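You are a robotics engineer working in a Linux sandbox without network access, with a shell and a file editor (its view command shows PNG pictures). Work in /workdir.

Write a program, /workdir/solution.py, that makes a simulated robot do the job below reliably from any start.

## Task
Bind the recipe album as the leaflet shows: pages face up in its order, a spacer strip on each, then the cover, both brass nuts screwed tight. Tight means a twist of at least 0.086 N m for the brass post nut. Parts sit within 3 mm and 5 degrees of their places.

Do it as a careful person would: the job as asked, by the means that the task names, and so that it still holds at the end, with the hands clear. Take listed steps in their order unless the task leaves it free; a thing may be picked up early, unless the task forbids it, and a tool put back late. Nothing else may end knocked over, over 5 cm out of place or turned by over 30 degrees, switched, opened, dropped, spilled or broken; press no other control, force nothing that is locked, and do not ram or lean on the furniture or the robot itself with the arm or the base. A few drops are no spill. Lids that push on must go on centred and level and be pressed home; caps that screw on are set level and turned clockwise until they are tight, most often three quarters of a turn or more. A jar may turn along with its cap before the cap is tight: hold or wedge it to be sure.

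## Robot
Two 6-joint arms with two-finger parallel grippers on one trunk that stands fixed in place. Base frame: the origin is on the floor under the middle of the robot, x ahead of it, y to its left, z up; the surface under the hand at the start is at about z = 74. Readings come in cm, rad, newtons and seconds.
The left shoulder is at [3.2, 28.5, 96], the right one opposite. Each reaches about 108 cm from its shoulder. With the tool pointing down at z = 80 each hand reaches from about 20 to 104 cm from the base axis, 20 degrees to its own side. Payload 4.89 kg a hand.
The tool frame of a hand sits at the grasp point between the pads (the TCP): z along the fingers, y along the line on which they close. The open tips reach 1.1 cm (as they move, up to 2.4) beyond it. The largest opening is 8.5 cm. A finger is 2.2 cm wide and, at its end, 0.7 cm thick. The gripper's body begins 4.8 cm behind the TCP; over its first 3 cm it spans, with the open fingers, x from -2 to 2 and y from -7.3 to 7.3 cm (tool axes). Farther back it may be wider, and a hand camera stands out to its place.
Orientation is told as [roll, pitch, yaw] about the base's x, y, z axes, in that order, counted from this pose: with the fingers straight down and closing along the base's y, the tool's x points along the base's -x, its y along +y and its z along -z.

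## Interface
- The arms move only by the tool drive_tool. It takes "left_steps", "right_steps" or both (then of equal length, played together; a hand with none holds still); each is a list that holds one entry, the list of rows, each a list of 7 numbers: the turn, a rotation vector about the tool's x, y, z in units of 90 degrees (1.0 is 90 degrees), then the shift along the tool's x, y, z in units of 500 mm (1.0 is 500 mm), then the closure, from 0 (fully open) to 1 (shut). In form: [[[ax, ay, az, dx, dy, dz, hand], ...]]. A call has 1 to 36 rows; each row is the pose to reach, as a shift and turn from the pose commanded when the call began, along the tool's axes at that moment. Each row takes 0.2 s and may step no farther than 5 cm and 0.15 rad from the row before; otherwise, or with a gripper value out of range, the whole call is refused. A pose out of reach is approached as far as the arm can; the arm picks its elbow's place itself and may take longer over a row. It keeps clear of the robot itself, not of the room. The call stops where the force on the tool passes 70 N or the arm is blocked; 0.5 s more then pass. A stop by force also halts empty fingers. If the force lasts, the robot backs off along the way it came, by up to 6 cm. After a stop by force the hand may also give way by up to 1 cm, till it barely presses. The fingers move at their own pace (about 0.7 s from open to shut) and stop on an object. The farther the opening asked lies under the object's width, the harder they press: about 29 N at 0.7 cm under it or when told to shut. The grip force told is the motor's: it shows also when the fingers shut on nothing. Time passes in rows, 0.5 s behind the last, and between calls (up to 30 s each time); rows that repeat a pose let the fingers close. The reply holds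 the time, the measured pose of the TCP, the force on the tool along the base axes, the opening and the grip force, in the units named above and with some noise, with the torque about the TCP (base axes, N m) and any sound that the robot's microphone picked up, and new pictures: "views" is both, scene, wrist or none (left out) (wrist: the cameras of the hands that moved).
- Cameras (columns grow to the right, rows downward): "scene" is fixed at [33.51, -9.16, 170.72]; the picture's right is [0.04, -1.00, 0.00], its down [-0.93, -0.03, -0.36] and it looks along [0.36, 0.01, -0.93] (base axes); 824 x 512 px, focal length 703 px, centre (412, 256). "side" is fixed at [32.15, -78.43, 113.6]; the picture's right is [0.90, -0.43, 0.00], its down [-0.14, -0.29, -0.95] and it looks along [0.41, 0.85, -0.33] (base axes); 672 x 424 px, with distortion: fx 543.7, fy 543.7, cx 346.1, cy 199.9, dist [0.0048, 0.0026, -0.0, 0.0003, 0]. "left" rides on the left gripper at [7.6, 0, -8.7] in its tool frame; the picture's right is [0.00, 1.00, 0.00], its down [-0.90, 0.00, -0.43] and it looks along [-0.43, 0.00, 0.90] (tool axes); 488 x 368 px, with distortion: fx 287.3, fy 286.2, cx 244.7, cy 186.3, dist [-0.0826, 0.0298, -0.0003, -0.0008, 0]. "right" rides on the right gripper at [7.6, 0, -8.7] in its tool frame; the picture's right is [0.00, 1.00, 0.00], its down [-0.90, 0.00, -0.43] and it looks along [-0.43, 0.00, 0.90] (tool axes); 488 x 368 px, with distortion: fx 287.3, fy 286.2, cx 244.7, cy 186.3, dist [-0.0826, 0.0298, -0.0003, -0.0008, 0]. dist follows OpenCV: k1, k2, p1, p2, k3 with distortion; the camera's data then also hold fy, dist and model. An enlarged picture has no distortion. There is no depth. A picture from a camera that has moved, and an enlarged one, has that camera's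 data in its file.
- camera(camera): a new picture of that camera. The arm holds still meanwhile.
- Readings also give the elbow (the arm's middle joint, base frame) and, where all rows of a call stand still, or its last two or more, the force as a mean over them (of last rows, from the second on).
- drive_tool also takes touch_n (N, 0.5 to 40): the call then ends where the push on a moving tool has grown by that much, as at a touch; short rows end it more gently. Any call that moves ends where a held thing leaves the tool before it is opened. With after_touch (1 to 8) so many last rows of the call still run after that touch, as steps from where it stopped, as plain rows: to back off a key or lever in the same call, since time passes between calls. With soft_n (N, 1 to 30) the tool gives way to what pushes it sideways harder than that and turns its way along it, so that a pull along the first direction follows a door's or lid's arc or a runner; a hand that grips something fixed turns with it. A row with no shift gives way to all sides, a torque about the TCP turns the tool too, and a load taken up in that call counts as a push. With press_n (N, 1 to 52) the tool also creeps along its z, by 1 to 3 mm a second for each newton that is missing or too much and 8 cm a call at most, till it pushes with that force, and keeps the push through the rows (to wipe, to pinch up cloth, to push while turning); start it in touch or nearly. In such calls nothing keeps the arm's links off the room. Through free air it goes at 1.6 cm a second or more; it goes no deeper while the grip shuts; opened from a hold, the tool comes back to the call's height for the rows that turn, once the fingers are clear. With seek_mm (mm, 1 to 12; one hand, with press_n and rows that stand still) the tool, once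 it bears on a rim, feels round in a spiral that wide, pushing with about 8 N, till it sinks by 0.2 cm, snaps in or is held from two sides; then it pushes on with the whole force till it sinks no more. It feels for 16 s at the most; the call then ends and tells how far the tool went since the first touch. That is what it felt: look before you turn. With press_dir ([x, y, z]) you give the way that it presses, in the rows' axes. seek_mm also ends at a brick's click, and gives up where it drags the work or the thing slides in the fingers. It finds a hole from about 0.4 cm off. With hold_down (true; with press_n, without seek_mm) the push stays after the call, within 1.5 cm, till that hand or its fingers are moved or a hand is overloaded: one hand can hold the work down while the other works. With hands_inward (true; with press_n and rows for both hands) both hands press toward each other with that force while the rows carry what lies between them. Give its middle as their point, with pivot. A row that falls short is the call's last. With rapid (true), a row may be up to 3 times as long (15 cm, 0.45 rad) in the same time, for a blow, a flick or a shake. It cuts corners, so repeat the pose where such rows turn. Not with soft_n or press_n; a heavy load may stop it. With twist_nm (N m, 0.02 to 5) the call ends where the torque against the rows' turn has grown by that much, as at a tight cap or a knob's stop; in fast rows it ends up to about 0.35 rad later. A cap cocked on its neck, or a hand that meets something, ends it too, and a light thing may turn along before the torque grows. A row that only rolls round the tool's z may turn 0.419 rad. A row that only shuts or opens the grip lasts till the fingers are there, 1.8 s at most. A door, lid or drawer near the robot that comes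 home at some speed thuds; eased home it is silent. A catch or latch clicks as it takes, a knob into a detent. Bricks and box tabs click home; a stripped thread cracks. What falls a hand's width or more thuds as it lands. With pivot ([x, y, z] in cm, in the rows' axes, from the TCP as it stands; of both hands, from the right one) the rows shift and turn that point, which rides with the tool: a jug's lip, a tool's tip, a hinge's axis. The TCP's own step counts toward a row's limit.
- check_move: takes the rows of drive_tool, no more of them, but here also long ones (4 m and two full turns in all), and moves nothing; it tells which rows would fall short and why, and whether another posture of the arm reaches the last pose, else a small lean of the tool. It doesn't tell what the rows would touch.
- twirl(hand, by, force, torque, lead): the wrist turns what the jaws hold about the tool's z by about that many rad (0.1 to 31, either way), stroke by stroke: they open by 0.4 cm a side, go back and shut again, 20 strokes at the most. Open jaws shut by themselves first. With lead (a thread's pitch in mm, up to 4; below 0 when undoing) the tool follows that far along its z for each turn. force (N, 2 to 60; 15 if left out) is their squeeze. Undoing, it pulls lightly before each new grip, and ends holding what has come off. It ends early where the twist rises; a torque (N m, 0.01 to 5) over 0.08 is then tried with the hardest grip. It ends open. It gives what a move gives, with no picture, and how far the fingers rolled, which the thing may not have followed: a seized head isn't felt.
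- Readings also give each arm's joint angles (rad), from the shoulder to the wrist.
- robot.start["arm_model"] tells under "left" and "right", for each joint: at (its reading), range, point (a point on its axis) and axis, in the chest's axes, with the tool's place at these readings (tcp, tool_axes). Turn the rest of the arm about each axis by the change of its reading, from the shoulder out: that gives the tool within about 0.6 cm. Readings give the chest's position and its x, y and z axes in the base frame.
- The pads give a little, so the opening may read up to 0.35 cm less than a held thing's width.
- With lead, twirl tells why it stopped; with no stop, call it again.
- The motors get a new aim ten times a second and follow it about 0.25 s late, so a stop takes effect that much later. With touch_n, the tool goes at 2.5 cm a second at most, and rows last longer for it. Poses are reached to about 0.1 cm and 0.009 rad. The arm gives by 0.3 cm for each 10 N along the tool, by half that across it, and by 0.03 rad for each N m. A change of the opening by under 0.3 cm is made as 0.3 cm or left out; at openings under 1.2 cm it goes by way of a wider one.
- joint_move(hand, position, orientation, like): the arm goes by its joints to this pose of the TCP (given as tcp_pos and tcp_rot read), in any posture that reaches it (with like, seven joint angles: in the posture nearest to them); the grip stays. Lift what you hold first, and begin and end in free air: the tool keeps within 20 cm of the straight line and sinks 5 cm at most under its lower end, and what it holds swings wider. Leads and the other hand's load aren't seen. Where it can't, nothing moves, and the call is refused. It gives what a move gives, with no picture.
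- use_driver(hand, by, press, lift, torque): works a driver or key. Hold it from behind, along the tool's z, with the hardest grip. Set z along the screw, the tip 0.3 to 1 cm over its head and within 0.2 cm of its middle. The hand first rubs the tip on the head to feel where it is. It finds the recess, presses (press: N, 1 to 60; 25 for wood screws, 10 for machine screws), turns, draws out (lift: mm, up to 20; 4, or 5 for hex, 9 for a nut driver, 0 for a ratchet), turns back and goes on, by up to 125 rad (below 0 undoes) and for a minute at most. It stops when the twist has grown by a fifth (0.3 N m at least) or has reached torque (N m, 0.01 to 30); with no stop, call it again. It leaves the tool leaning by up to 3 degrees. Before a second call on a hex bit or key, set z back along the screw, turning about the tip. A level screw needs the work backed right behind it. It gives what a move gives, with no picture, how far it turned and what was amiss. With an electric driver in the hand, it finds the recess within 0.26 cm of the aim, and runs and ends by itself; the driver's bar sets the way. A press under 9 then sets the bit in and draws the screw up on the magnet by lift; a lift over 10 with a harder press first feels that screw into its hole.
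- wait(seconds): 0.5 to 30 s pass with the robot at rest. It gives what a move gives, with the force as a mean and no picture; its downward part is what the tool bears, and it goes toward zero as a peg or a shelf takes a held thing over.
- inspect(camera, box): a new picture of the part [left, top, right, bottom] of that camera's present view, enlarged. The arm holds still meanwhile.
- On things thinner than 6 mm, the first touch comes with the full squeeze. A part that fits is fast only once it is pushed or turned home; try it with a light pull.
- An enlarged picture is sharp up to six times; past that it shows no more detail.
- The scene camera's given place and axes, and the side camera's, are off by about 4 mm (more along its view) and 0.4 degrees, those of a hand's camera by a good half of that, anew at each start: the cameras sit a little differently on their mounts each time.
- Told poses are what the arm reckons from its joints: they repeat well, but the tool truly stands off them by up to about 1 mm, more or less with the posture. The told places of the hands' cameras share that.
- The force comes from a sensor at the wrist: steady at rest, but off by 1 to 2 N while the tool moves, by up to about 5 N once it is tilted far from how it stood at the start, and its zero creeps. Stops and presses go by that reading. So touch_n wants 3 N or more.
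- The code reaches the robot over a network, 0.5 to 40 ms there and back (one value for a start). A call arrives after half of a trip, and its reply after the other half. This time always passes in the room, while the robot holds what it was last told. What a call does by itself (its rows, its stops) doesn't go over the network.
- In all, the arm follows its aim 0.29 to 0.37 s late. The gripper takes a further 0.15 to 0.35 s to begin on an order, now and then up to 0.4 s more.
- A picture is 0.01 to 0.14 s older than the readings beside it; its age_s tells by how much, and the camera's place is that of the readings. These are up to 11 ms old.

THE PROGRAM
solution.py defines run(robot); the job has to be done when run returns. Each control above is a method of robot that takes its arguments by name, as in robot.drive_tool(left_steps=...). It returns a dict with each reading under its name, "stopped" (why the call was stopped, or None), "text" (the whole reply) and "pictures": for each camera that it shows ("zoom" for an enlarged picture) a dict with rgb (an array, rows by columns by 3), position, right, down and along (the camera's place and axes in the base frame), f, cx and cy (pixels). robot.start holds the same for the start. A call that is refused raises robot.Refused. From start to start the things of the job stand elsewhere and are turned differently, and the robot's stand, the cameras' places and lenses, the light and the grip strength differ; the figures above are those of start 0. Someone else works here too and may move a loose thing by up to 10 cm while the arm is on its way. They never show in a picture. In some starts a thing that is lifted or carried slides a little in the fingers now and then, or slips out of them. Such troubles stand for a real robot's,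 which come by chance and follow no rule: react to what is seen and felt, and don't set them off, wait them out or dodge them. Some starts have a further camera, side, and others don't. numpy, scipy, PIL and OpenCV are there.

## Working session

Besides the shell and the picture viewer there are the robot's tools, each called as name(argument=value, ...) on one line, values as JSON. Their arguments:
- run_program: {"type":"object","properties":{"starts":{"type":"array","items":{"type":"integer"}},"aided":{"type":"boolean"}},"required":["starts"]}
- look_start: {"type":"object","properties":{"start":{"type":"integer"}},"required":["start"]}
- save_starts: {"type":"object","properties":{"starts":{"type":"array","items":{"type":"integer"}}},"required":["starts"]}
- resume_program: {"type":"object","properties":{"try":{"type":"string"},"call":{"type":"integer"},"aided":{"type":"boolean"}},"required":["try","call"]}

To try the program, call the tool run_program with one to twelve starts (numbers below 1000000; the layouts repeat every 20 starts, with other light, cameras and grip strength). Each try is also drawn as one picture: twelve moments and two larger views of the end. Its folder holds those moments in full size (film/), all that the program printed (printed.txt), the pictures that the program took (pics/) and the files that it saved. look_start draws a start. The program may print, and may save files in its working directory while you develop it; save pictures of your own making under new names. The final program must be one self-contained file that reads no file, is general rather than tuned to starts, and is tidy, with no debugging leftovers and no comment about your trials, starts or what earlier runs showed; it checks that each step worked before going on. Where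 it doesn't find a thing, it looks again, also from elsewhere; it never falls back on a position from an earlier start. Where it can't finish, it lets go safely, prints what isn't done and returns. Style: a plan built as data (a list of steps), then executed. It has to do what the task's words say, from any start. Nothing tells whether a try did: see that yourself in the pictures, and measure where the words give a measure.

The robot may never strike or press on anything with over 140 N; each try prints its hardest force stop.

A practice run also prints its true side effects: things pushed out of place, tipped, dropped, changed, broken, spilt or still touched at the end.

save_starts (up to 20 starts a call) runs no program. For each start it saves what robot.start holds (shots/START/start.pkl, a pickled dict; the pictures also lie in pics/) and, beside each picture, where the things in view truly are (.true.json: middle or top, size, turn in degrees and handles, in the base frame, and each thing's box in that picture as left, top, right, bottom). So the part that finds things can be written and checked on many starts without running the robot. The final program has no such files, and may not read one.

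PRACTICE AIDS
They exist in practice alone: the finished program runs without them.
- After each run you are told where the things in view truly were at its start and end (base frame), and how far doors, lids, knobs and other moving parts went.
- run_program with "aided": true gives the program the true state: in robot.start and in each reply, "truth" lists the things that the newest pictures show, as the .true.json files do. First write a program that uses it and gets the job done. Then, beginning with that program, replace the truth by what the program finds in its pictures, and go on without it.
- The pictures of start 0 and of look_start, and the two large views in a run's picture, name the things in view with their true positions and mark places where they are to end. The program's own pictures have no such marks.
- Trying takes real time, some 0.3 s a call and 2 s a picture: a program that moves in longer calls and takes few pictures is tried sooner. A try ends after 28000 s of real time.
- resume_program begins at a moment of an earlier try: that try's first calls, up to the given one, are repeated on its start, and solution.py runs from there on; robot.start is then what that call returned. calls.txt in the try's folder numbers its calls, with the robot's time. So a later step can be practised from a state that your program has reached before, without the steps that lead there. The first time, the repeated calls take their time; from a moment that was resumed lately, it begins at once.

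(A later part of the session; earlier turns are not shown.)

```bash
cd /workdir && cat src/e_nuts.py src/f_plan.py; cat dev/build.sh; ls dev; ls
```

```text
    # Screwing on the nuts

    def obstacles(self):
        """Boxes round everything that the gripper has to keep clear of."""
        half, (length, width) = np.array([*BOARD_HALF, 0]), LEAFLET_SIZE
        return [(self.board, -half - (0, 0, 5), half),
                (self.album, (-CRADLE_HALF[0], -CRADLE_HALF[1], -5), (*CRADLE_HALF, CRADLE_TOP)),
                (self.album, (-2.8, -HALF_LENGTH, -5), (2.8, HALF_LENGTH, TIP_HEIGHT + 0.4)),
                (self.leaflet, (-5, -width / 2, -5), (length, width / 2, 0)),
                *((self.board @ pose, low, high) for pose, low, high in self.risers)]

    def loose_nuts(self, view):
        """Rough places of the nuts that aren't on a post."""
        found = find_pattern(view, NUT_PATTERN, raised(self.board, 0.2), (32, 45), [0], 0.15, 12)
        tops = raised(self.album, TIP_HEIGHT)
        return [pose[:3, 3] for score, pose in found
                if score > 0.6 and not self.on_leaflet(view, pose)
                and np.linalg.norm((view.onto(tops, pose[:3, 3]) - POSTS)[:, :2], axis=1).min() > 1.3]

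    def examine_nut(self, hand, near):
        """Look at a nut from two sides: its pose."""
        views = []
        for aside in (10, -2):
            hand.move(turned(near, yaw_of(self.board))
                      @ tool_pose((1, aside * hand.side, 12), pitch=-0.3, roll=-0.12 * hand.side),
                      opening=WIDE_OPEN)
            views.append(hand.camera.enlarge(hand.camera.look(), near, 3.0))
        nut = locate_nut(views, near)
        if nut is None:
            self.blanks.append(near)
            raise Trouble("the nut is not where it was")
        axis = nut[:3, 2]
        axis = unit(axis * UP if abs(axis[2]) > 0.97 else axis * (1, 1, abs(axis[2]) > 0.2))
        return along_axis((*nut[:2, 3], self.floor_under(hand, nut[:3, 3]) + nut_extent(axis)), axis)

    def plan_grasp(self, hand, nut, others, tilts):
        """The freest grasp of a nut within reach, as (pose, width); None if there is none."""
        axis, boxes = nut[:3, 2], self.obstacles()
        boxes += [(frame(other), -np.ones(3), np.ones(3)) for other in others]
        yaws = np.arctan2(axis[1], axis[0]) + np.radians(np.arange(0, 360, 15))
        asides = (0, -0.5, 0.5, -0.8, 0.8) if len(tilts) > 1 else (0,)
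        options = []
        for yaw, tilt, aside in itertools.product(yaws, tilts, asides):
            grasp = nut_grasp(nut, yaw, tilt, aside)
            width = 2 * nut_extent(axis, grasp[:3, 1])
            free = clearance(carried(grasp, gripper_points(width + 0.9)), boxes)
            if free > 0.1 and hand.stretch(grasp) < ARM_REACH:
                askew = abs(np.sin(2 * np.arccos(np.clip(axis @ grasp[:3, 1], -1, 1))))
                effort = 0.2 * abs(tilt) + 0.2 * abs(aside) + 0.05 * abs(wrapped(yaw)) + 0.5 * askew
                options.append((min(free, 0.8) - effort, grasp, width))
        return max(options, key=lambda option: option[0])[1:] if options else None

    def take_nut(self, hand, nut, grasp, width):
        """Look at a nut once more from close by and grip it: its pose in the tool's frame."""
        back = frame((0, 0, -3.0))
        hand.move(at_height(grasp @ back, hand.album_z + CLEAR + 1), opening=width + 1.4)
        hand.move(grasp @ back, step=2)
        view = hand.camera.enlarge(hand.camera.look(), nut[:3, 3], 2.0)
        seen = refit_nut(view, nut, (0.5, 0.5, 0.01))
        if seen is None:
            raise Trouble("the nut is not where it was")
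        grasp = seen @ inverse(nut) @ grasp
        hand.move(grasp @ frame((0, 0, -1.6)), opening=width + 0.9)
        if hand.feel(grasp, step=0.3) and gap(hand.pose, grasp)[0] > 0.25:
            raise Trouble("the fingers met something on the way to the nut")
        held = inverse(hand.pose) @ seen
        hand.grip(2 * NUT_RADIUS, leeway=0.6)
        return held

    def set_down(self, hand, held, spot):
        """Lower the held nut onto a spot, as the tool is turned now, and let it go."""
        nut = hand.aim @ held
        there = frame(spot + UP * nut_extent(nut[:3, 2]) - nut[:3, 3]) @ hand.aim
        hand.move(at_height(there, hand.aim[2, 3]))
        hand.move(raised(there, 0.8), step=2)
        hand.feel(there, step=0.15)
        hand.release()
        hand.move(hand.aim @ frame((0, 0, -2.5)), step=1)

    def free_spot(self, others):
        """A place on the bare table before the board at which a nut can be turned over."""
        before = carried(self.board, (-BOARD_HALF[0] - 9, 0, -BOARD_THICK))
        spots = [np.array([before[0], y, before[2]]) for y in (0, 10, -10)]
        return max(spots, key=lambda s: min([8] + [np.linalg.norm(s - other) for other in others]))

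    def tip_over(self, hand, nut):
        """Turn a nut that lies free by a quarter, from its top to its side or on to its hole."""
        top, place = nut[:3, 2], nut[:3, 3] - UP * nut_extent(nut[:3, 2])
        sideways = hand.side * np.pi / 2
        if top[2] < -0.7:
            grasp = nut_grasp(nut, sideways, 0, -0.5)
        else:
            grasp = nut_grasp(nut, np.arctan2(-top[1], -top[0]), -0.17, -0.5)
        held = self.take_nut(hand, nut, grasp, 2 * NUT_RADIUS)
        hand.rise(hand.aim[2, 3] + 2)
        for tilt in (0, 1.2):
            hand.move(tool_pose(hand.aim[:3, 3], sideways, tilt))
        self.set_down(hand, held, place)

    def ready_nut(self, tip):
        """Get a nut standing on its hole where a hand can take it to this post."""
        for _ in range(8):
            found = self.search("loose nut", self.loose_nuts)
            near, *others = sorted(found, key=lambda point: (self.doubts(point), point[0]))
            hand = self.nearer_hand(near, tip)
            nut = self.examine_nut(hand, near)
            if nut[2, 2] > 0.99 and hand.stretch(tool_pose(tip)) < ARM_REACH:
                plan = self.plan_grasp(hand, nut, others, [0])
                if plan is not None:
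                    return hand, nut, plan
            spot = self.free_spot(others)
            if np.linalg.norm(near - spot) < 5 and nut[2, 2] < 0.7:
                self.tip_over(hand, nut)
                continue
            plan = self.plan_grasp(hand, nut, others, np.radians(np.arange(-30, 41, 10)))
            if plan is None:
                raise Trouble("the nut lies where the fingers can't get at it")
            held = self.take_nut(hand, nut, *plan)
            self.lift_clear(hand)
            self.set_down(hand, held, spot)
        raise Trouble("the nut does not come to stand on its hole")

    def screw_on(self, post):
        hand, nut, plan = self.ready_nut(carried(self.album, POSTS[post]))
        self.sight_posts(hand, POSTS[post, 0], [post])
        self.start_nut(hand, self.take_nut(hand, nut, *plan), POSTS[post])
        self.run_down(hand)
        self.working, self.blanks = hand, []

    def start_nut(self, hand, held, tip):
        """Slip the held nut onto the tip of a post."""
        def over_tip(height):
            middle = tip + UP * (height + NUT_HALF)
            return self.across(hand, self.album, middle) @ frame(-held[:3, 3])

        hand.rise(over_tip(0.8)[2, 3], step=1.5)
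        hand.move(over_tip(3))
        expected = hand.pose @ held
        view = hand.camera.enlarge(hand.camera.look(), expected[:3, 3], 1.5)
        seen = refit_nut(view, expected, (0.3, 0.3, 0.01))
        if seen is None or gap(seen, expected)[0] > 0.3 or not hand.holds():
            raise Trouble("the nut has slipped")
        held = inverse(hand.pose) @ seen
        hand.move(over_tip(0.5), step=1)
        for radius in (PLAY, 2 * PLAY, 2 * PLAY, 3 * PLAY, None):
            hand.feel(over_tip(-0.8), step=0.1)
            if hand.pose[2, 3] < over_tip(0.1 - NUT_LEAD_IN)[2, 3]:
                break
            if radius is None:
                raise Trouble("the nut did not go onto the post")
            hand.stir([radius], press=0.1)
        hand.taken_at = hand.aim

    def run_down(self, hand):
        """Spin the nut down its post in long strokes, till it begins to resist."""
        for stroke in range(8):
            if stroke:
                hand.release()
                hand.roll(-WRIST_ROLL)
                hand.grip(2 * NUT_RADIUS)
            if hand.roll(WRIST_ROLL, PITCH, twist_nm=0.09):
                return

    def tighten(self, post):
        hand = self.working
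        hand.reply = self.robot.twirl(hand=hand.name, by=25, force=15, torque=TIGHT_NM,
                                      lead=10 * PITCH)
        hand.aim, hand.opening, hand.taken_at = hand.pose, hand.read("opening"), None
        if "rose to the torque" not in (hand.reply["stopped"] or ""):
            raise Trouble("the nut is not tight yet")

    def check_nut(self, post):
        """Feel that a nut has come all the way down."""
        hand, top = self.working, self.stack + 2 * NUT_HALF
        if abs(self.feel_height(hand, *POSTS[post, :2], top) - top) > 0.2:
            raise Trouble("the nut is not down on the cover")

    def check_album(self):
        if self.loose_nuts(self.overview()):
            raise Trouble("a nut still lies loose")

    def let_go(self):
        """Put back what a hand still holds, and open the hands."""
        for hand in self.hands.values():
            if hand.holds():
                if gap(hand.aim, hand.taken_at)[0] > 0.5:
                    self.lift_clear(hand)
                    hand.travel(at_height(hand.taken_at, hand.aim[2, 3]), 4.0)
                    hand.feel(hand.taken_at, step=0.4)
            if hand.taken_at is not None:
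                hand.release()


def nut_extent(axis, way=UP):
    """How far a nut with this axis stands out from its middle in a direction."""
    return NUT_HALF * abs(axis @ way) + NUT_RADIUS * np.linalg.norm(np.cross(axis, way))


def nut_grasp(nut, yaw, tilt, aside):
    """The tool's pose with a nut between the ends of its pads, aside cm off their middle."""
    corner = max((aside - x) * np.sin(tilt) for x in (-FINGER_HALF, FINGER_HALF))
    beyond = min((nut_extent(nut[:3, 2]) - 0.17 - corner) / np.cos(tilt), 0.4)
    return tool_pose(nut[:3, 3], yaw, tilt) @ frame((-aside, 0, beyond - finger_reach(0)))
# ---------------------------------------------------------------- the plan

Step = namedtuple("Step", "aim action arguments", defaults=[()])
ATTEMPTS = 5

PREPARATION = [
    Step("find the album", Binder.find_album),
    Step("gauge the left hand", Binder.gauge, ["left"]),
    Step("gauge the right hand", Binder.gauge, ["right"]),
    Step("read the leaflet", Binder.read_leaflet),
]


def binding_plan(order):
    plan = []
    for laid, colour in enumerate(order):
        plan += [Step(f"lay the {colour} page", Binder.lay, [colour]),
                 Step(f"seat the {colour} page", Binder.settle, [colour]),
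                 Step(f"lay a strip on the {colour} page", Binder.lay, ["strip", len(order) - laid]),
                 Step(f"seat the strip on the {colour} page", Binder.settle, ["strip"])]
    plan += [Step("lay the cover", Binder.lay, ["cover"]),
             Step("seat the cover", Binder.settle, ["cover"])]
    for post, name in enumerate(("right", "left")):
        plan += [Step(f"screw a nut onto the {name} post", Binder.screw_on, [post]),
                 Step(f"tighten the {name} nut", Binder.tighten, [post]),
                 Step(f"check the {name} nut", Binder.check_nut, [post])]
    return plan + [Step("check the album with the hands clear", Binder.check_album)]


def execute(binder, plan):
    """Carry out the steps in their order; returns those that aren't done."""
    for index, step in enumerate(plan):
        for _ in range(ATTEMPTS):
            try:
                step.action(binder, *step.arguments)
                break
            except (Trouble, binder.robot.Refused) as trouble:
                print(f"Trying to {step.aim}: {trouble}.")
                binder.let_go()
        else:
            return plan[index:]
    return []


def run(robot):
    binder = Binder(robot)
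    undone = execute(binder, PREPARATION)
    if undone:
        undone = undone + [Step("bind the album", None)]
    else:
        undone = execute(binder, binding_plan(binder.order))
    if undone:
        print("Not done: " + "; ".join(step.aim for step in undone) + ".")
    else:
        print("The album is bound: " + ", ".join(binder.order) + ", the cover, both nuts tight.")
#!/bin/bash
# usage: build.sh [extra files...]   (no arguments: the clean program)
cd /workdir
python3 - "$@" <<'P'
import sys
r=lambda n: open(f'src/{n}.py').read().strip('\n')
s='\n\n\n'.join([r('a_head'),r('b_vision'),r('c_hand'),r('d_job')+'\n\n'+r('e_nuts'),r('f_plan')])+'\n'
open('dev/clean.py','w').write(s)
for f in sys.argv[1:]: s+='\n'+open(f'dev/{f}.py').read()
open('solution.py','w').write(s); compile(s,'s','exec'); print(len(open('dev/clean.py').read().split('\n')),'lines')
P
a1.png
a2.png
build.sh
clean.py
col.py
common.py
drift.py
drop.py
e1.py
e2.py
e3.py
e4.py
e5.py
e6.py
ed.py
f_sheets.py
lg.sh
lib0.py
m0.png
m12.png
m16.png
m4.png
m8.png
mont.py
only_nuts.py
only_sheets.py
rec.py
rect.py
replay.py
s2.py
sheet.py
src_016
st.py
summ.py
t1.py
t2.py
t3.py
t4.py
t5.py
t6.py
t7.py
t8.py
two.py
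two_tries.py
v1.py
v2.py
v3.py
v4.py
x1.py
x2.py
x3.py
dev
pics
runs
shots
solution.py
src
start0
```

```bash
cd /workdir && cat src/b_vision.py
```

```text
# ---------------------------------------------------------------- seeing

SIDE_POINTS, END_POINTS = 12, 4     # places at which the edges of a sheet are looked for


class Camera:
    """What is learnt about one camera: how it sits on its mount and how it shows grey."""

    def __init__(self, robot, name):
        self.robot, self.name = robot, name
        self.mount = np.eye(4)
        self.grey = np.array([0.0, 0.0, 4.5])

    def look(self):
        return View(self.robot.camera(camera=self.name)["pictures"][self.name], self)

    def enlarge(self, view, point, radius):
        """An enlarged picture round a point; view is a whole picture from the same place."""
        size = np.array(view.rgb.shape[1::-1])
        half = size * np.clip(radius * view.scale(point) / size[1], 1 / 12, 0.5)
        middle = np.clip(view.pixels(point), half, size - half)
        box = [int(round(v)) for v in (*(middle - half), *(middle + half))]
        return View(self.robot.inspect(camera=self.name, box=box)["pictures"]["zoom"], self)

    def balance(self, view, board):
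        """Take the grey from the free lanes of the board."""
        lanes = [(x, y, 0) for x in np.arange(-12, 13) for y in np.arange(-14, 15)
                 if x > 5 or abs(y) > 9]
        tones = view.tones(view.colours(carried(board, lanes)))
        tones = tones[tones[:, 2] > -1.0]
        if len(tones) < 20:
            raise Trouble("the board is not in view")
        self.grey = self.grey + np.median(tones, axis=0)


class View:
    """One picture and the way in which it maps the room."""

    def __init__(self, picture, camera):
        self.camera = camera
        self.rgb = np.asarray(picture["rgb"], np.float32)
        axes = np.column_stack([picture[key] for key in ("right", "down", "along")])
        self.told = frame(picture["position"], axes)
        self.focal = np.array([picture["f"], picture.get("fy", picture["f"])])
        self.centre = np.array([picture["cx"], picture["cy"]])
        self.distortion = picture.get("dist", np.zeros(5))

    @property
    def pose(self):
        return self.told @ self.camera.mount

    @property
    def eye(self):
        return self.pose[:3, 3]

    def scale(self, point):
        """Pixels for each cm at a point."""
        return self.focal[0] / carried(inverse(self.pose), point)[2]

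    def pixels(self, points):
        seen = carried(inverse(self.pose), points)
        depth = np.maximum(seen[..., 2], 0.1)
        x, y = seen[..., 0] / depth, seen[..., 1] / depth
        k1, k2, p1, p2, k3 = self.distortion
        r = np.minimum(x * x + y * y, 1.5)
        bulge = 1 + r * (k1 + r * (k2 + r * k3))
        bent = [x * bulge + 2 * p1 * x * y + p2 * (r + 2 * x * x),
                y * bulge + 2 * p2 * x * y + p1 * (r + 2 * y * y)]
        return np.stack(bent, axis=-1) * self.focal + self.centre

    def ray(self, pixel):
        """The line of sight through a pixel of an enlarged picture."""
        return self.pose[:3, :3] @ unit(np.append((pixel - self.centre) / self.focal, 1))

    def onto(self, plane, points):
        """Where the lines of sight through points meet a frame's xy plane, in that frame."""
        eye, points = carried(inverse(plane), self.eye), carried(inverse(plane), points)
        return eye + (points - eye) * eye[2] / (eye[2] - points[..., 2:])

    def sample(self, pixels):
        """Colours at pixels; black outside the picture."""
        grid = np.clip(pixels, -9, 9999).astype(np.float32).reshape(len(pixels), -1, 2)
        return cv2.remap(self.rgb, grid, None, cv2.INTER_LINEAR).reshape(*pixels.shape[:-1], 3)

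    def colours(self, points):
        return self.sample(self.pixels(points))

    def tones(self, colours):
        red, green, blue = np.moveaxis(np.log(colours + 10.0), -1, 0)
        return np.stack([red - green, blue - green, green], axis=-1) - self.camera.grey


def yellowness(tones):
    """Near 0 for grey, red and brown, 0.25 for wood, 0.5 for brass."""
    red, blue = np.exp(tones[..., 0]), np.exp(tones[..., 1])
    return (np.minimum(red, 1) - blue) / np.maximum(red, 1)


def likeness(tones, colour, as_seen=None):
    """How well tones fit a named colour, from 0 to 1; as_seen is its tone in this picture."""
    if colour == "dark":
        return np.clip((np.percentile(tones[..., 2], 75) - tones[..., 2] - 0.15) / 0.35, 0, 1)
    if colour == "brass":
        return np.clip((yellowness(tones) - 0.27) / 0.15, 0, 1)
    usual, spread = COLOURS[colour]
    off = (tones - (usual if as_seen is None else as_seen)) / spread
    return np.exp(-0.5 * np.sum(off ** 2, axis=-1))


def find_pattern(view, pattern, window, half, yaws, cell, count=1):
    """The best places for a pattern in the window's xy plane, as (score, pose) pairs."""
    xs, ys = (np.arange(-h, h + cell / 2, cell) for h in half)
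    grid = np.stack(np.meshgrid(xs, ys, [0.0], indexing="ij"), axis=-1)[:, :, 0]
    tones = view.tones(view.colours(carried(window, grid)))
    pattern = [entry for entry in pattern if entry[1]]
    maps = {colour: likeness(tones, colour).astype(np.float32) for colour, _, _ in pattern}
    corner = np.abs([box for _, _, box in pattern]).max(axis=0)
    steps = int(np.hypot(corner[:2].max(), corner[2:].max()) / cell) + 1
    dx, dy = np.mgrid[-steps:steps + 1, -steps:steps + 1].astype(np.float32) * cell

    def inside(values, low, high):
        return np.clip(np.minimum(values - low, high - values) / cell + 0.5, 0, 1)

    best, best_yaw = np.full(grid.shape[:2], -9.0), np.zeros(grid.shape[:2])
    for yaw in yaws:
        x, y = dx * np.cos(yaw) + dy * np.sin(yaw), dy * np.cos(yaw) - dx * np.sin(yaw)
        kernels = dict.fromkeys(maps, 0.0)
        for colour, weight, (x0, x1, y0, y1) in pattern:
            box = inside(x, x0, x1) * inside(y, y0, y1)
            kernels[colour] = kernels[colour] + weight * box / box.sum()
        score = sum(cv2.filter2D(maps[c], -1, kernels[c], borderType=cv2.BORDER_REPLICATE)
                    for c in maps)
        best_yaw[score > best] = yaw
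        best = np.maximum(best, score)

    found = []
    for _ in range(count):
        peak = np.unravel_index(np.argmax(best), best.shape)
        place = turned(grid[peak], best_yaw[peak])
        found.append((best[peak], window @ place))
        off = np.abs(carried(inverse(place), grid))
        best[(off[..., 0] < corner[:2].max()) & (off[..., 1] < corner[2:].max())] = -9
    return found


def sheet_outline(kind, pose, eye):
    """Points round a sheet's coloured face and their outward directions, in its frame."""
    low, high = kind.face
    sides = [((x, y, 0), (way, 0, 0)) for x, way in ((low, -1), (high, 1))
             for y in np.linspace(-6.7, 6.7, SIDE_POINTS)]
    ends = [((x, way * HALF_LENGTH, 0), (0, way, 0)) for way in (-1, 1)
            for x in np.linspace(low + 0.45, high - 0.45, END_POINTS)]
    points, outward = np.array(sides + ends, float).transpose(1, 0, 2)
    flank_shows = np.sum((carried(inverse(pose), eye) - points) * outward, axis=1) > 0
    printed = (outward[:, 0] > 0) & (high < kind.width / 2)
    points[flank_shows & ~printed, 2] = -kind.thick / 2
    return points, outward


def face_tones(view, pose, points):
    """The tone of a sheet's face round each point: one hue, but light and shade as they fall."""
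    nearby = points[:, None] + np.outer(np.linspace(-1, 1, 5), (0, 1, 0))
    tones = view.tones(view.colours(carried(pose, nearby.clip(-7, 7))))
    face = np.median(tones, axis=1)
    face[:, :2] = np.median(face[:, :2], axis=0)
    return face


def sheet_edges(view, kind, pose, points, outward, span):
    """Look across each outline point for the edge: its offset, and whether there is one."""
    offsets = np.linspace(-span, span, 81 if span > 0.3 else 21)
    lengthwise = np.linspace(-0.2, 0.2, 5)[:, None] * np.cross(UP, outward)[:, None, None]
    probes = points[:, None, None] + offsets[:, None, None] * outward[:, None, None] + lengthwise
    colours = view.colours(carried(pose, probes))
    in_picture = colours.any(axis=(2, 3))
    colours = colours.mean(axis=2)
    own = np.minimum(2 * likeness(view.tones(colours), kind.colour,
                                  face_tones(view, pose, points - 0.7 * outward)[:, None]), 1)
    between = (offsets[1:] + offsets[:-1]) / 2
    if span > 0.3:
        width = int(0.25 / (offsets[1] - offsets[0]))
        kernel = np.concatenate([np.arange(1, width + 1), -np.arange(width, 0, -1)])[None]
        drop = cv2.filter2D(own, -1, 2 * kernel / np.abs(kernel).sum(),
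                            borderType=cv2.BORDER_REPLICATE)[:, 1:]
        best = np.argmax(drop - 0.15 * np.abs(between) / span, axis=1)
        rows = np.arange(len(points))
        beyond = in_picture[rows, np.minimum(best + width, len(between))]
        return between[best], (drop[rows, best] > 0.3) & beyond
    contrast = colours[:, :3].mean(axis=1) - colours[:, -3:].mean(axis=1)
    fall = np.maximum(np.einsum("psc,pc->ps", -np.diff(colours, axis=1), contrast), 1e-6) ** 3
    clear = (own[:, :3].mean(axis=1) - own[:, -3:].mean(axis=1) > 0.25) & in_picture[:, -1]
    return fall @ between / fall.sum(axis=1), clear


def soften(misses):
    """Residuals for least squares in which outliers count little."""
    return misses / (1 + (misses / 2) ** 2) ** 0.4


def best_fit(misses, start, slack, noise):
    """The parameters that make the misses small and themselves stay within about slack."""
    return least_squares(lambda trial: np.append(soften(misses(trial) / noise), trial / slack),
                         start, x_scale=slack, max_nfev=20).x


def fit_sheet(views, kind, guess, slack):
    """Fit a sheet's pose to its edges: the share of its sides and ends that fits, and the pose.

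    slack is how far each of its six freedoms may be off. A seventh is the number of pixels
    by which a bright thing looks larger than it is.
    """
    def sighting(view, pose, span):
        points, outward = sheet_outline(kind, pose, view.eye)
        offsets, clear = sheet_edges(view, kind, pose, points, outward, span)
        edges, beside = (view.pixels(carried(pose, points + offsets[:, None] * outward + aside))
                         for aside in (0, 0.1 * np.cross(outward, UP)))
        return view, points[clear], edges[clear], unit(square_to(beside - edges))[clear]

    def misses(trial):
        pose = guess @ nudge(trial[:6])
        return np.concatenate([np.sum((view.pixels(carried(pose, points)) - edges) * across, axis=1)
                               + trial[6] for view, points, edges, across in sightings]) / scale

    change, scale = np.zeros(7), views[0].scale(guess[:3, 3])
    for span in (1.2, 0.5, 0.2, 0.16):
        sightings = [sighting(view, guess @ nudge(change[:6]), span) for view in views]
        change = best_fit(misses, change, np.append(slack, 0.3), span / 6)
    at_end = np.concatenate([np.abs(points[:, 1]) == HALF_LENGTH for _, points, _, _ in sightings])
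    weights = np.where(at_end, 0.2 / END_POINTS, 0.3 / SIDE_POINTS) / len(views)
    return weights @ np.exp(-(misses(change) / 0.08) ** 4), guess @ nudge(change[:6])


def locate_sheet(views, kind, rough):
    """The pose of a sheet that may lean on something, from two pictures; None if it isn't there."""
    leans = sorted(itertools.product((0, -0.4, 0.4), (0, -0.2, 0.2), (0, 1.5, 3.5)),
                   key=np.count_nonzero)
    fits = []
    for pitch, roll, rise in leans:
        window = raised(rough, rise) @ turned((0, 0, 0), 0, pitch, roll)
        _, guess = find_pattern(views[-1], kind.pattern, window, (kind.width / 2 + 2.5, 11),
                                np.radians(np.arange(-9, 10, 1.5)), 0.2)[0]
        fits.append(fit_sheet(views, kind, guess, np.array([1, 1, 1, 0.15, 0.2, 0.1])))
        if fits[-1][0] > 0.8:
            break
    share, sheet = max(fits, key=lambda fit: fit[0])
    return sheet if share > 0.5 else None


def brass_blob(view, point, radius):
    """Outline pixels of the brass spot of about that radius which lies nearest to a point."""
    size = radius * view.scale(point)
    mask = yellowness(view.tones(cv2.GaussianBlur(view.rgb, (0, 0), 1.5))) > 0.38
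    disc = cv2.getStructuringElement(cv2.MORPH_ELLIPSE, (int(size / 4) | 1,) * 2)
    mask = cv2.morphologyEx(mask.astype(np.uint8), cv2.MORPH_CLOSE, disc)
    mask = cv2.morphologyEx(mask, cv2.MORPH_OPEN, disc)
    hulls = [cv2.convexHull(c) for c in
             cv2.findContours(mask, cv2.RETR_EXTERNAL, cv2.CHAIN_APPROX_SIMPLE)[0]]
    hulls = [h[:, 0].astype(float) for h in hulls
             if 0.45 < cv2.contourArea(h) / (np.pi * size ** 2) < 2.0]
    return min(hulls, key=lambda h: np.linalg.norm(h.mean(axis=0) - view.pixels(point)),
               default=None)


def silhouette(view, body, count=40):
    """Evenly spaced pixels round a convex body, with their outward directions."""
    hull = cv2.convexHull(view.pixels(body).astype(np.float32))[:, 0]
    loop = np.vstack([hull, hull[:1]])
    run = np.append(0, np.cumsum(np.linalg.norm(np.diff(loop, axis=0), axis=1)))
    marks = (np.arange(count) + 0.5) * run[-1] / count
    pixels = np.column_stack([np.interp(marks, run, loop[:, i]) for i in (0, 1)])
    tangents = unit(np.diff(loop, axis=0)[np.searchsorted(run, marks) - 1])
    outward = square_to(tangents)
    return pixels, outward * np.sign(np.sum(outward * (pixels - hull.mean(axis=0))))


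def brass_edges(view, pixels, outward, span):
    """Where the brass ends near these silhouette pixels: edge pixels and their directions."""
    offsets = np.arange(-int(span) - 2, int(span) + 3.0)
    lengthwise = np.arange(-2, 3)[:, None] * square_to(outward)[:, None, None]
    probes = pixels[:, None, None] + offsets[:, None, None] * outward[:, None, None] + lengthwise
    yellow = yellowness(view.tones(view.sample(probes).mean(axis=2)))
    fall = cv2.GaussianBlur(yellow[:, :-4] - yellow[:, 4:], (5, 1), 1.0)
    clear = fall.max(axis=1) > 0.06
    edges = pixels + offsets[2:-2][fall.argmax(axis=1), None] * outward
    return edges[clear], outward[clear]


def overhang(view, body, edges, outward):
    """How far a body's silhouette stands out over the edges that were seen, in cm."""
    reach = (view.pixels(body) @ outward.T).max(axis=0) - np.sum(edges * outward, axis=1)
    return reach / view.scale(body[0])


def post_edges(view, tip):
    """The edges round the top of the post whose tip is expected near this point."""
    body, scale = POST_BODY + tip, view.scale(tip)
    pixels, outward = silhouette(view, body)
    upward = unit(view.pixels(tip) - view.pixels(tip - UP))
    free = outward @ upward > -0.2
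    yellow = yellowness(view.tones(cv2.GaussianBlur(view.rgb, (0, 0), 0.03 * scale)))
    yellow = np.clip(yellow, 0.2, 0.5).astype(np.float32)
    shifts = np.mgrid[-30:31, -30:31].reshape(2, -1).T * 0.025 * scale

    def level(offset):
        probes = shifts[:, None] + (pixels + offset * scale * outward)[free]
        return cv2.remap(yellow, probes.astype(np.float32), None, cv2.INTER_LINEAR,
                         borderMode=cv2.BORDER_REPLICATE).mean(axis=1)

    score = level(-0.06) - level(0.06)
    if score.max() < 0.06:
        raise Trouble("a post is not where it should be")
    return brass_edges(view, pixels[free] + shifts[score.argmax()], outward[free], 0.06 * scale)


def fit_nut(views, guess, slack):
    """Fit a nut's pose to its silhouettes: the share of them that fits, and the pose.

    slack is how far it may be off along and about the base's axes.
    """
    def moved(change):
        return frame(guess[:3, 3]) @ nudge(change) @ frame(rotation=guess[:3, :3])

    def misses(trial):
        body = carried(moved(trial), NUT_BODY)
        return np.concatenate([overhang(v, body, *e) for v, e in zip(views, edges)])

    change = np.zeros(6)
    for span in (0.35, 0.15, 0.08):
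        body = carried(moved(change), NUT_BODY)
        edges = [brass_edges(v, *silhouette(v, body), span * v.scale(body[0])) for v in views]
        change = best_fit(misses, change, slack, span / 6)
    return np.exp(-(misses(change) / 0.04) ** 2).sum() / (40 * len(views)), moved(change)


def refit_nut(view, nut, slack):
    """A nut's pose, shifted to fit one more picture; None if it doesn't fit."""
    share, nut = fit_nut([view], nut, np.append(slack, [1e-3] * 3))
    return nut if share > 0.4 else None


def shows_hole(view, nut):
    """Whether the face of a nut that its z points out of has the threaded hole."""
    middle, rim = (view.tones(view.colours(carried(nut, rings([(r, NUT_HALF) for r in radii]))))
                   for radii in ((0.06, 0.12, 0.18), (0.4, 0.5, 0.6)))
    return np.abs(middle - np.median(rim, axis=0))[:, 2].mean() > 0.15


def locate_nut(views, near):
    """The pose of a nut from enlarged pictures taken from two sides; None if there is none."""
    blobs = [brass_blob(view, near, NUT_RADIUS) for view in views]
    if any(blob is None for blob in blobs):
        return None
    rays = [v.ray((b.min(axis=0) + b.max(axis=0)) / 2) for v, b in zip(views, blobs)]
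    across = [np.eye(3) - np.outer(ray, ray) for ray in rays]
    centre = np.linalg.solve(sum(across), sum(a @ v.eye for a, v in zip(across, views)))
    axes = [UP, *rings([(0.5, 0.87)], 6), *rings([(1, 0)], 12)[:6]]
    share, nut = max((fit_nut(views, along_axis(centre, axis), np.full(6, 0.5)) for axis in axes),
                     key=lambda fit: fit[0])
    if share < 0.45:
        return None
    over = turned((0, 0, 0), roll=np.pi)
    view, face = max(itertools.product(views, (nut, nut @ over)),
                     key=lambda pair: unit(pair[0].eye - centre) @ pair[1][:3, 2])
    return face @ over if shows_hole(view, face) else face


def locate_leaflet(view, board):
    """The leaflet's pose: from the middle of its foot, x up its slope, z out of its face."""
    table = raised(board, -BOARD_THICK)
    leaflet = table @ turned((BOARD_HALF[0] + 3, 0, 0), pitch=-LEAFLET_LEAN)
    for half, cell in (((45, 50), 0.4), ((34, 34), 0.2)):
        score, seen = find_pattern(view, LEAFLET_PATTERN, leaflet, half,
                                   np.radians(np.arange(-12, 12.1, 1)) * cell / 0.4, cell)[0]
        left, right = view.onto(table, carried(seen, [(0, 15, 0), (0, -15, 0)]))
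        yaw = np.arctan2(right[0] - left[0], left[1] - right[1])
        leaflet = table @ turned((left + right) / 2, yaw, -LEAFLET_LEAN)
    if score < 0.6:
        raise Trouble("the leaflet is not in view")
    return leaflet


def read_order(view, leaflet):
    """The colours of the pages in the order in which the leaflet's steps add them."""
    panel = np.mgrid[-3:3:0.15, -6:6:0.15, 0:1].transpose(1, 2, 3, 0)[:, :, 0]
    tones = [view.tones(view.colours(carried(leaflet, panel + (x, y, 0))))
             for x, y in LEAFLET_PAGES]
    shares = [{c: np.mean(likeness(t, c) > 0.3) for c in PAGE_COLOURS} for t in tones]
    order = max(itertools.permutations(PAGE_COLOURS),
                key=lambda colours: np.prod([s[c] for s, c in zip(shares, colours)]))
    if min(s[c] for s, c in zip(shares, order)) < 0.03:
        raise Trouble("the leaflet's pages can't be made out")
    return order
```

```bash
cd /workdir && cat dev/rec.py dev/drop.py dev/f_sheets.py dev/two_tries.py dev/st.py dev/lg.sh dev/drift.py dev/replay.py dev/ed.py; ls runs | tail -20
```

```text
# ======== development recorder
import pickle, time, sys, traceback, copy
np.set_printoptions(precision=2, suppress=True, linewidth=200)
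LOG = []
def note(*a):
    LOG.append(' '.join(str(x) for x in a))
def P(pose):
    return 'None' if pose is None else f"{pose[:3,3]} r{np.degrees(Rotation.from_matrix(pose[:3,:3]).as_rotvec()).round(1)}"
class Rec:
    def __init__(s, robot):
        s.r = robot; s.Refused = robot.Refused; s.start = robot.start; s.calls = [('start', {}, s.slim(robot.start))]; s.t0 = time.time(); s.clock = 0
    def slim(s, rep):
        d = dict(rep); d['pictures'] = {c: dict({k: v for k, v in p.items() if k != 'rgb'}, png=cv2.imencode('.png', p['rgb'], [cv2.IMWRITE_PNG_COMPRESSION, 1])[1].tobytes() if KEEP else None, key=int(np.asarray(p['rgb'], np.int64).sum())) for c, p in rep.get('pictures', {}).items()}
        return d
    def __getattr__(s, name):
        def call(**kw):
            who = [f.name for f in traceback.extract_stack()[:-1] if f.name not in ('<genexpr>', 'w', 'drive', 'travel', '<dictcomp>', '<listcomp>')][-2:]
            try: rep = getattr(s.r, name)(**kw)
            except s.Refused as e:
                note('  REFUSED', name, who, e); s.calls.append((name, kw, str(e))); raise
            s.calls.append((name, kw, s.slim(rep))); s.clock = rep.get('clock', s.clock)
            h = kw.get('hand') or next((k[:-6] for k in kw if k.endswith('_steps')), None)
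            if h and h + '_tcp_pos' in rep:
                note(f"  #{len(s.calls)-1} {rep['clock']} {h[0]} {'.'.join(who)} p{rep[h+'_tcp_pos']} r{rep[h+'_tcp_rot']} F{rep[h+'_contact_force']} T{rep[h+'_wrist_torque']} op {rep[h+'_opening']}", ('STOP ' + rep['stopped'][:150]) if rep['stopped'] else '')
            elif name in ('camera', 'inspect'): note(f"  #{len(s.calls)-1} {name} {kw['camera']} {who[0]}")
            return rep
        return call
KEEP = False
def wrap(owner, name, show):
    f = owner[name] if isinstance(owner, dict) else getattr(owner, name)
    def w(*a, **k):
        r = f(*a, **k)
        try: note('    >', name, show(r, *a))
        except Exception as e: note('    >', name, 'show failed', e)
        return r
    if isinstance(owner, dict): owner[name] = w
    else: setattr(owner, name, w)
G = globals()
wrap(G, 'fit_sheet', lambda r, v, k, g, s: f"{k.name} zs{s[2]} {P(r[1])} guess {P(g)} share {r[0]:.2f}")
wrap(G, 'locate_sheet', lambda r, *a: P(r))
wrap(G, 'locate_nut', lambda r, v, n: 'None' if r is None else f"{r[:3,3]} axis {r[:3,2]} near {n}")
wrap(G, 'refit_nut', lambda r, v, n, s: f"{None if r is None else r[:3,3]} guess {n[:3,3]} share {fit_nut([v], n, np.append(s, [1e-3] * 3))[0]:.2f}")
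wrap(G, 'locate_leaflet', lambda r, *a: P(r))
wrap(Binder, 'fit_album', lambda r, b, c, *a: f"{P(b.album)} mount {P(c.mount)}")
wrap(Binder, 'feel_height', lambda r, b, h, x, y, f, e: f"y {y} felt {r:.2f} expected {e:.2f}")
wrap(Binder, 'overview', lambda r, b: P(b.board))
wrap(Binder, 'loose_nuts', lambda r, *a: np.array(r).round(1).tolist())
wrap(Binder, 'plan_grasp', lambda r, *a: 'None' if r is None else f"{r[0][:3,3]} ypr {np.degrees(tool_angles(r[0])).round()} w {r[1]}")
_execute = execute
STATES = {}
def state_of(b):
    d = {k: copy.deepcopy(v) for k, v in vars(b).items() if k not in ('robot', 'hands', 'scene', 'working', 'other_holds')}
    cam = lambda c: (c.mount.copy(), c.grey.copy())
    return dict(b=d, scene=cam(b.scene), hands={n: (cam(h.camera), h.album_z) for n, h in b.hands.items()})
def execute(binder, plan):
    def logged(step):
        def action(b, *a):
            n = len(b.robot.calls) - 1
            note(f"== {step.aim} after call {n} clock {b.robot.clock} real {time.time()-b.robot.t0:.0f}"); STATES[n] = (step.aim, state_of(b))
            try: return step.action(b, *a)
            except Trouble as e: note('!! TROUBLE', e); raise
        return step._replace(action=action)
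    return _execute(binder, [logged(s) for s in dev_plan(plan)])
def dev_plan(plan): return plan
_run = run
def dev_run(robot): _run(robot)
def run(robot):
    rec = Rec(robot)
    try: dev_run(rec)
    except Exception: note(traceback.format_exc()); print(traceback.format_exc()[-200:])
    finally:
        print('clock', rec.clock, 'real', round(time.time() - rec.t0), 'calls', len(rec.calls))
        if 'REPLAY' not in G:
            open('log.txt', 'w').write('\n'.join(LOG)); pickle.dump(dict(calls=rec.calls, states=STATES), open('rec.pkl', 'wb'))
ATTEMPTS = 5
DROP = dict(armed=False, done=set(), rng=None, what=('lay', 'screw a'))
_drive = Hand.drive
def drive(self, poses, **o):
    if DROP['armed'] and self.holds() and np.linalg.norm((poses[-1] - self.aim)[:2, 3]) > 4:
        DROP['armed'] = False
        k = DROP['rng'].integers(0, max(len(poses) - 1, 1))
        steps = [inverse(self.aim) @ pose for pose in poses]
        rows = [[*Rotation.from_matrix(s[:3, :3]).as_rotvec() / (np.pi / 2), *s[:3, 3] / 50, 1 - (self.opening + 2.2 * (i >= k)) / WIDE_OPEN] for i, s in enumerate(steps)]
        self.reply = self.robot.drive_tool(**{self.name + '_steps': [np.array(rows).tolist()]}); self.follow(poses[-1])
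        _drive(self, [self.aim]); note('DROPPED at row', k, 'of', len(poses))
        raise Trouble('DROP')
    return _drive(self, poses, **o)
Hand.drive = drive
def dev_plan(plan):
    def arm(step):
        def action(b, *a):
            if DROP['rng'] is None: DROP['rng'] = np.random.default_rng(int(b.robot.start['pictures']['scene']['rgb'].sum()))
            if step.aim not in DROP['done']: DROP['done'].add(step.aim); DROP['armed'] = True
            return step.action(b, *a)
        return step._replace(action=action)
    return [arm(s) if s.aim.startswith(DROP['what']) else s for s in dev_filter(plan)]
def dev_filter(plan): return plan
def print(*a):
    note('PRINT', *a)
    if not str(a[0]).startswith('Trying'): __import__('builtins').print(*[str(x)[:70] for x in a])
def dev_filter(plan): return [s for s in plan if 'nut' not in s.aim and 'check' not in s.aim]
ATTEMPTS = 3
import sys,glob,re
# compact per-step statistics of runs
for d in sorted(glob.glob(f'/workdir/runs/{sys.argv[1]}*'),key=lambda d:int(d.split('start')[-1])):
    try: L=open(d+'/log.txt').read().split('\n')
    except Exception: continue
    out=[]; cur=None
    for l in L:
        if l.startswith('=='):
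            w=l.split(' after')[0].split(); cur=dict(n=('S' if 'strip' in l else w[3][:3] if 'lay' in l else w[1][:3]),st=0,rub=0,tr='',h=''); out.append(cur)
        elif cur is None: continue
        elif 'thread.stir' in l or 'start_nut.stir' in l: cur['st']+=1
        elif 'check_layer.stir' in l or 'settle.stir' in l: cur['rub']+=1
        elif 'TROUBLE' in l: cur['tr']='!'+re.sub(r'stopped in row \d+ \(\w+ hand\): |; the commanded.*','',l[11:])
        if cur and 'grip.jaws' in l: cur['h']=l.split()[2]
    print(d.split('/')[-1],' '.join(f"{c['n']}{c['h'].upper()}{c['st'] or ''}{'r'+str(c['rub']) if c['rub'] else ''}{'['+c['tr']+']' if c['tr'] else ''}" for c in out if c['tr'] or c['h'] or c['rub']))
#!/bin/bash
# lg.sh RUN FROMPATTERN [lines]
sed -n "/$2/,\$p" /workdir/runs/$1/log.txt | grep -v ' camera \| inspect \|park' | sed 's/ T\[[^]]*\]//; s/stopped in //; s/(\(left\|right\) hand): the force on the tool changed.*/touch/; s/, /,/g' | cut -c1-170 | head -${3:-40}
import sys; sys.path.insert(0,'dev')
from replay import *
for d in sorted(glob.glob(f'runs/{sys.argv[1]}*')):
    r=Run(d[5:]); last=None; out=[]; first=None
    for i,c in enumerate(r.calls):
        if isinstance(c[2],str): continue
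        t=r.truth(i,'project')
        if t:
            cur=(*t[0][1][:2],t[0][2]); first=first or cur
            if last and cur!=last: out.append(f"{i}:{r.states[max(k for k in r.states if k<i-2)][0][:12]}{tuple(np.round(np.subtract(cur,first),1).tolist())}")
            last=cur
    print(d[5:],' '.join(out))
import sys,pickle,glob,json,time; sys.path.insert(0,'dev')
exec(open('dev/clean.py').read())
from sheet import sheet
np.set_printoptions(precision=2,suppress=True,linewidth=160)
class Run:
    def __init__(s,name):
        s.dir=glob.glob(f'runs/{name}*')[0] if not glob.glob(f'runs/{name}') else f'runs/{name}'
        d=pickle.load(open(s.dir+'/rec.pkl','rb')); s.calls,s.states=d['calls'],d['states']
        s.files=[f for f in sorted(glob.glob(s.dir+'/pics/*.png'),key=lambda f:int(f.split('/')[-1].split('_')[0])) if not f.split('/')[-1].startswith('000')]
        s.idx={}; k=0
        for i,(n,kw,r) in enumerate(s.calls):
            if n in('camera','inspect') and not isinstance(r,str): s.idx[i]=k; k+=1
    def pic(s,i):
        (c,p),=s.calls[i][2]['pictures'].items(); p=dict(p); p['rgb']=cv2.imread(s.files[s.idx[i]])[:,:,::-1].copy()
        assert int(p['rgb'].astype(np.int64).sum())==p['key']; return p
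    def state(s,i): return s.states[max(k for k in s.states if k<=i)][1]
    def view(s,i,at=None):
        name=s.calls[i][1]['camera']; cam=Camera(None,name)
        if s.states:
            st=s.state(at or i)
            if name!='side': cam.mount,cam.grey=st['scene'] if name=='scene' else st['hands'][name][0]
        return View(s.pic(i),cam)
    def truth(s,i,n=''): return [(t['name'],t['centre'],t['yaw'],t['tilt'],t['foot_top_z']) for t in s.calls[i][2].get('truth',[]) if n in t['name']]
def draw(v,kind,pose,k=2,span=0.16):
    im=cv2.resize(v.rgb.astype(np.uint8),None,fx=k,fy=k,interpolation=cv2.INTER_CUBIC)
    if pose is None: return im
    pts,out=sheet_outline(kind,pose,v.eye); off,cl=sheet_edges(v,kind,pose,pts,out,span)
    for p,c in zip(v.pixels(carried(pose,pts+off[:,None]*out)),cl): cv2.circle(im,tuple(((p+.5)*k-.5).round().astype(int).tolist()),2,(0,255,0) if c else (255,0,255),-1)
    for y in (-5,5):
        for p in v.pixels(carried(pose,rings([(0.3,0)],16)+(kind.holes,y,0))): cv2.circle(im,tuple(((p+.5)*k-.5).round().astype(int).tolist()),0,(0,255,255),-1)
    return im
def sub(path, old, new):
    s=open(path).read(); assert s.count(old)==1,(path,old,s.count(old)); open(path,'w').write(s.replace(old,new))
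def between(path, a, b, new):
    s=open(path).read(); i=s.index(a); j=s.index(b,i) if b else len(s); open(path,'w').write(s[:i]+new+s[j:])
A,B,C,D,E,F=[f'src/{n}.py' for n in ('a_head','b_vision','c_hand','d_job','e_nuts','f_plan')]
016_start15
016_start16
016_start18
016_start19
016_start2
016_start4
016_start5
016_start7
016_start8
017_start13
018_start13
019_start13
020_start15
021_start15
022_start10
022_start12
022_start14
022_start17
022_start6
022_start9
```

```bash
cd /workdir && python3 dev/st.py 022; grep -n "STOP" runs/022_start12/log.txt | grep -v "force on the tool changed" | cut -c1-250 | tail; python3 dev/drift.py 022_start12; python3 dev/drift.py 022_start14;python3 dev/drift.py 022_start9
```

```text
022_start6 redL[!DROP] redL1 SL[!DROP] SL[!the left hand did not get a proper hold] SL[!the left hand did not get a proper hold] SL[!the left hand did not get a proper hold] SL1 yelR[!DROP] yelR1 SL[!DROP] S[!the fingers met something on the way to the spacer strip] S[!the fingers met something on the way to the spacer strip] S[!the fingers met something on the way to the spacer strip] S[!the fingers met something on the way to the spacer strip]
022_start9 redL[!DROP] redL1 SL[!DROP] SL1 yelR[!DROP] yelR2 SL[!DROP] S[!the fingers met something on the way to the spacer strip] SL3 teaL[!DROP] teaL[!the left hand did not get a proper hold] teaL5 SR[!DROP] S[!the fingers met something on the way to the spacer strip] S[!the fingers met something on the way to the spacer strip] S[!the fingers met something on the way to the spacer strip] S[!the fingers met something on the way to the spacer strip]
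022_start10 redL[!DROP] redL3 sear1 SL[!DROP] S[!the fingers met something on the way to the spacer strip] SL1 yelR[!DROP] yelR3 SL[!DROP] S[!the fingers met something on the way to the spacer strip] S[!the fingers met something on the way to the spacer strip] S[!the fingers met something on the way to the spacer strip] S[!the fingers met something on the way to the spacer strip]
022_start12 redL[!DROP] redL1 SL[!DROP] S[!the fingers met something on the way to the spacer strip] SL1 yelR[!DROP] yel[!the fingers met something on the way to the yellow page] yel[!the fingers met something on the way to the yellow page] yelR3 SL[!DROP] S[!the fingers met something on the way to the spacer strip] S[!the fingers met something on the way to the spacer strip] S[!the fingers met something on the way to the spacer strip] S[!the move was the force on the tool passed its limit at 77 N (the readings are from after the stop)]
022_start14 redL[!DROP] redL4 sear1 SL[!DROP] SL4 Sr1 yelR[!DROP] yelR1 SL[!DROP] S[!the fingers met something on the way to the spacer strip] S[!the fingers met something on the way to the spacer strip] S[!the fingers met something on the way to the spacer strip] S[!the fingers met something on the way to the spacer strip]
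022_start17 redL[!DROP] redL1 SL[!DROP] SL4 Sr1 yelR[!DROP] yel[!the fingers met something on the way to the yellow page] yel[!the fingers met something on the way to the yellow page] yel[!the fingers met something on the way to the yellow page] yel[!the fingers met something on the way to the yellow page]
472:  #340 484.9 l take_sheet.move p[79.8, 6.41, 79.85] r[-0.016, -0.003, -1.578] F[0.6, -0.2, 0.3] T[0.01, 0.05, 0.02] op 2.75 STOP stopped in row 4 (left hand): the force on the tool passed its limit at 77 N (the readings are from after the stop); 
022_start12 206:lay the yell(0.1, 0.0, 0.0) 220:lay the yell(-0.2, 0.3, 0.0) 295:lay a strip (1.1, 0.3, -1.0)
022_start14 312:lay a strip (-0.2, -0.5, 0.0)
022_start9 336:lay the teal(0.0, -0.1, 0.0) 404:lay a strip (0.2, 0.5, 0.0)
```

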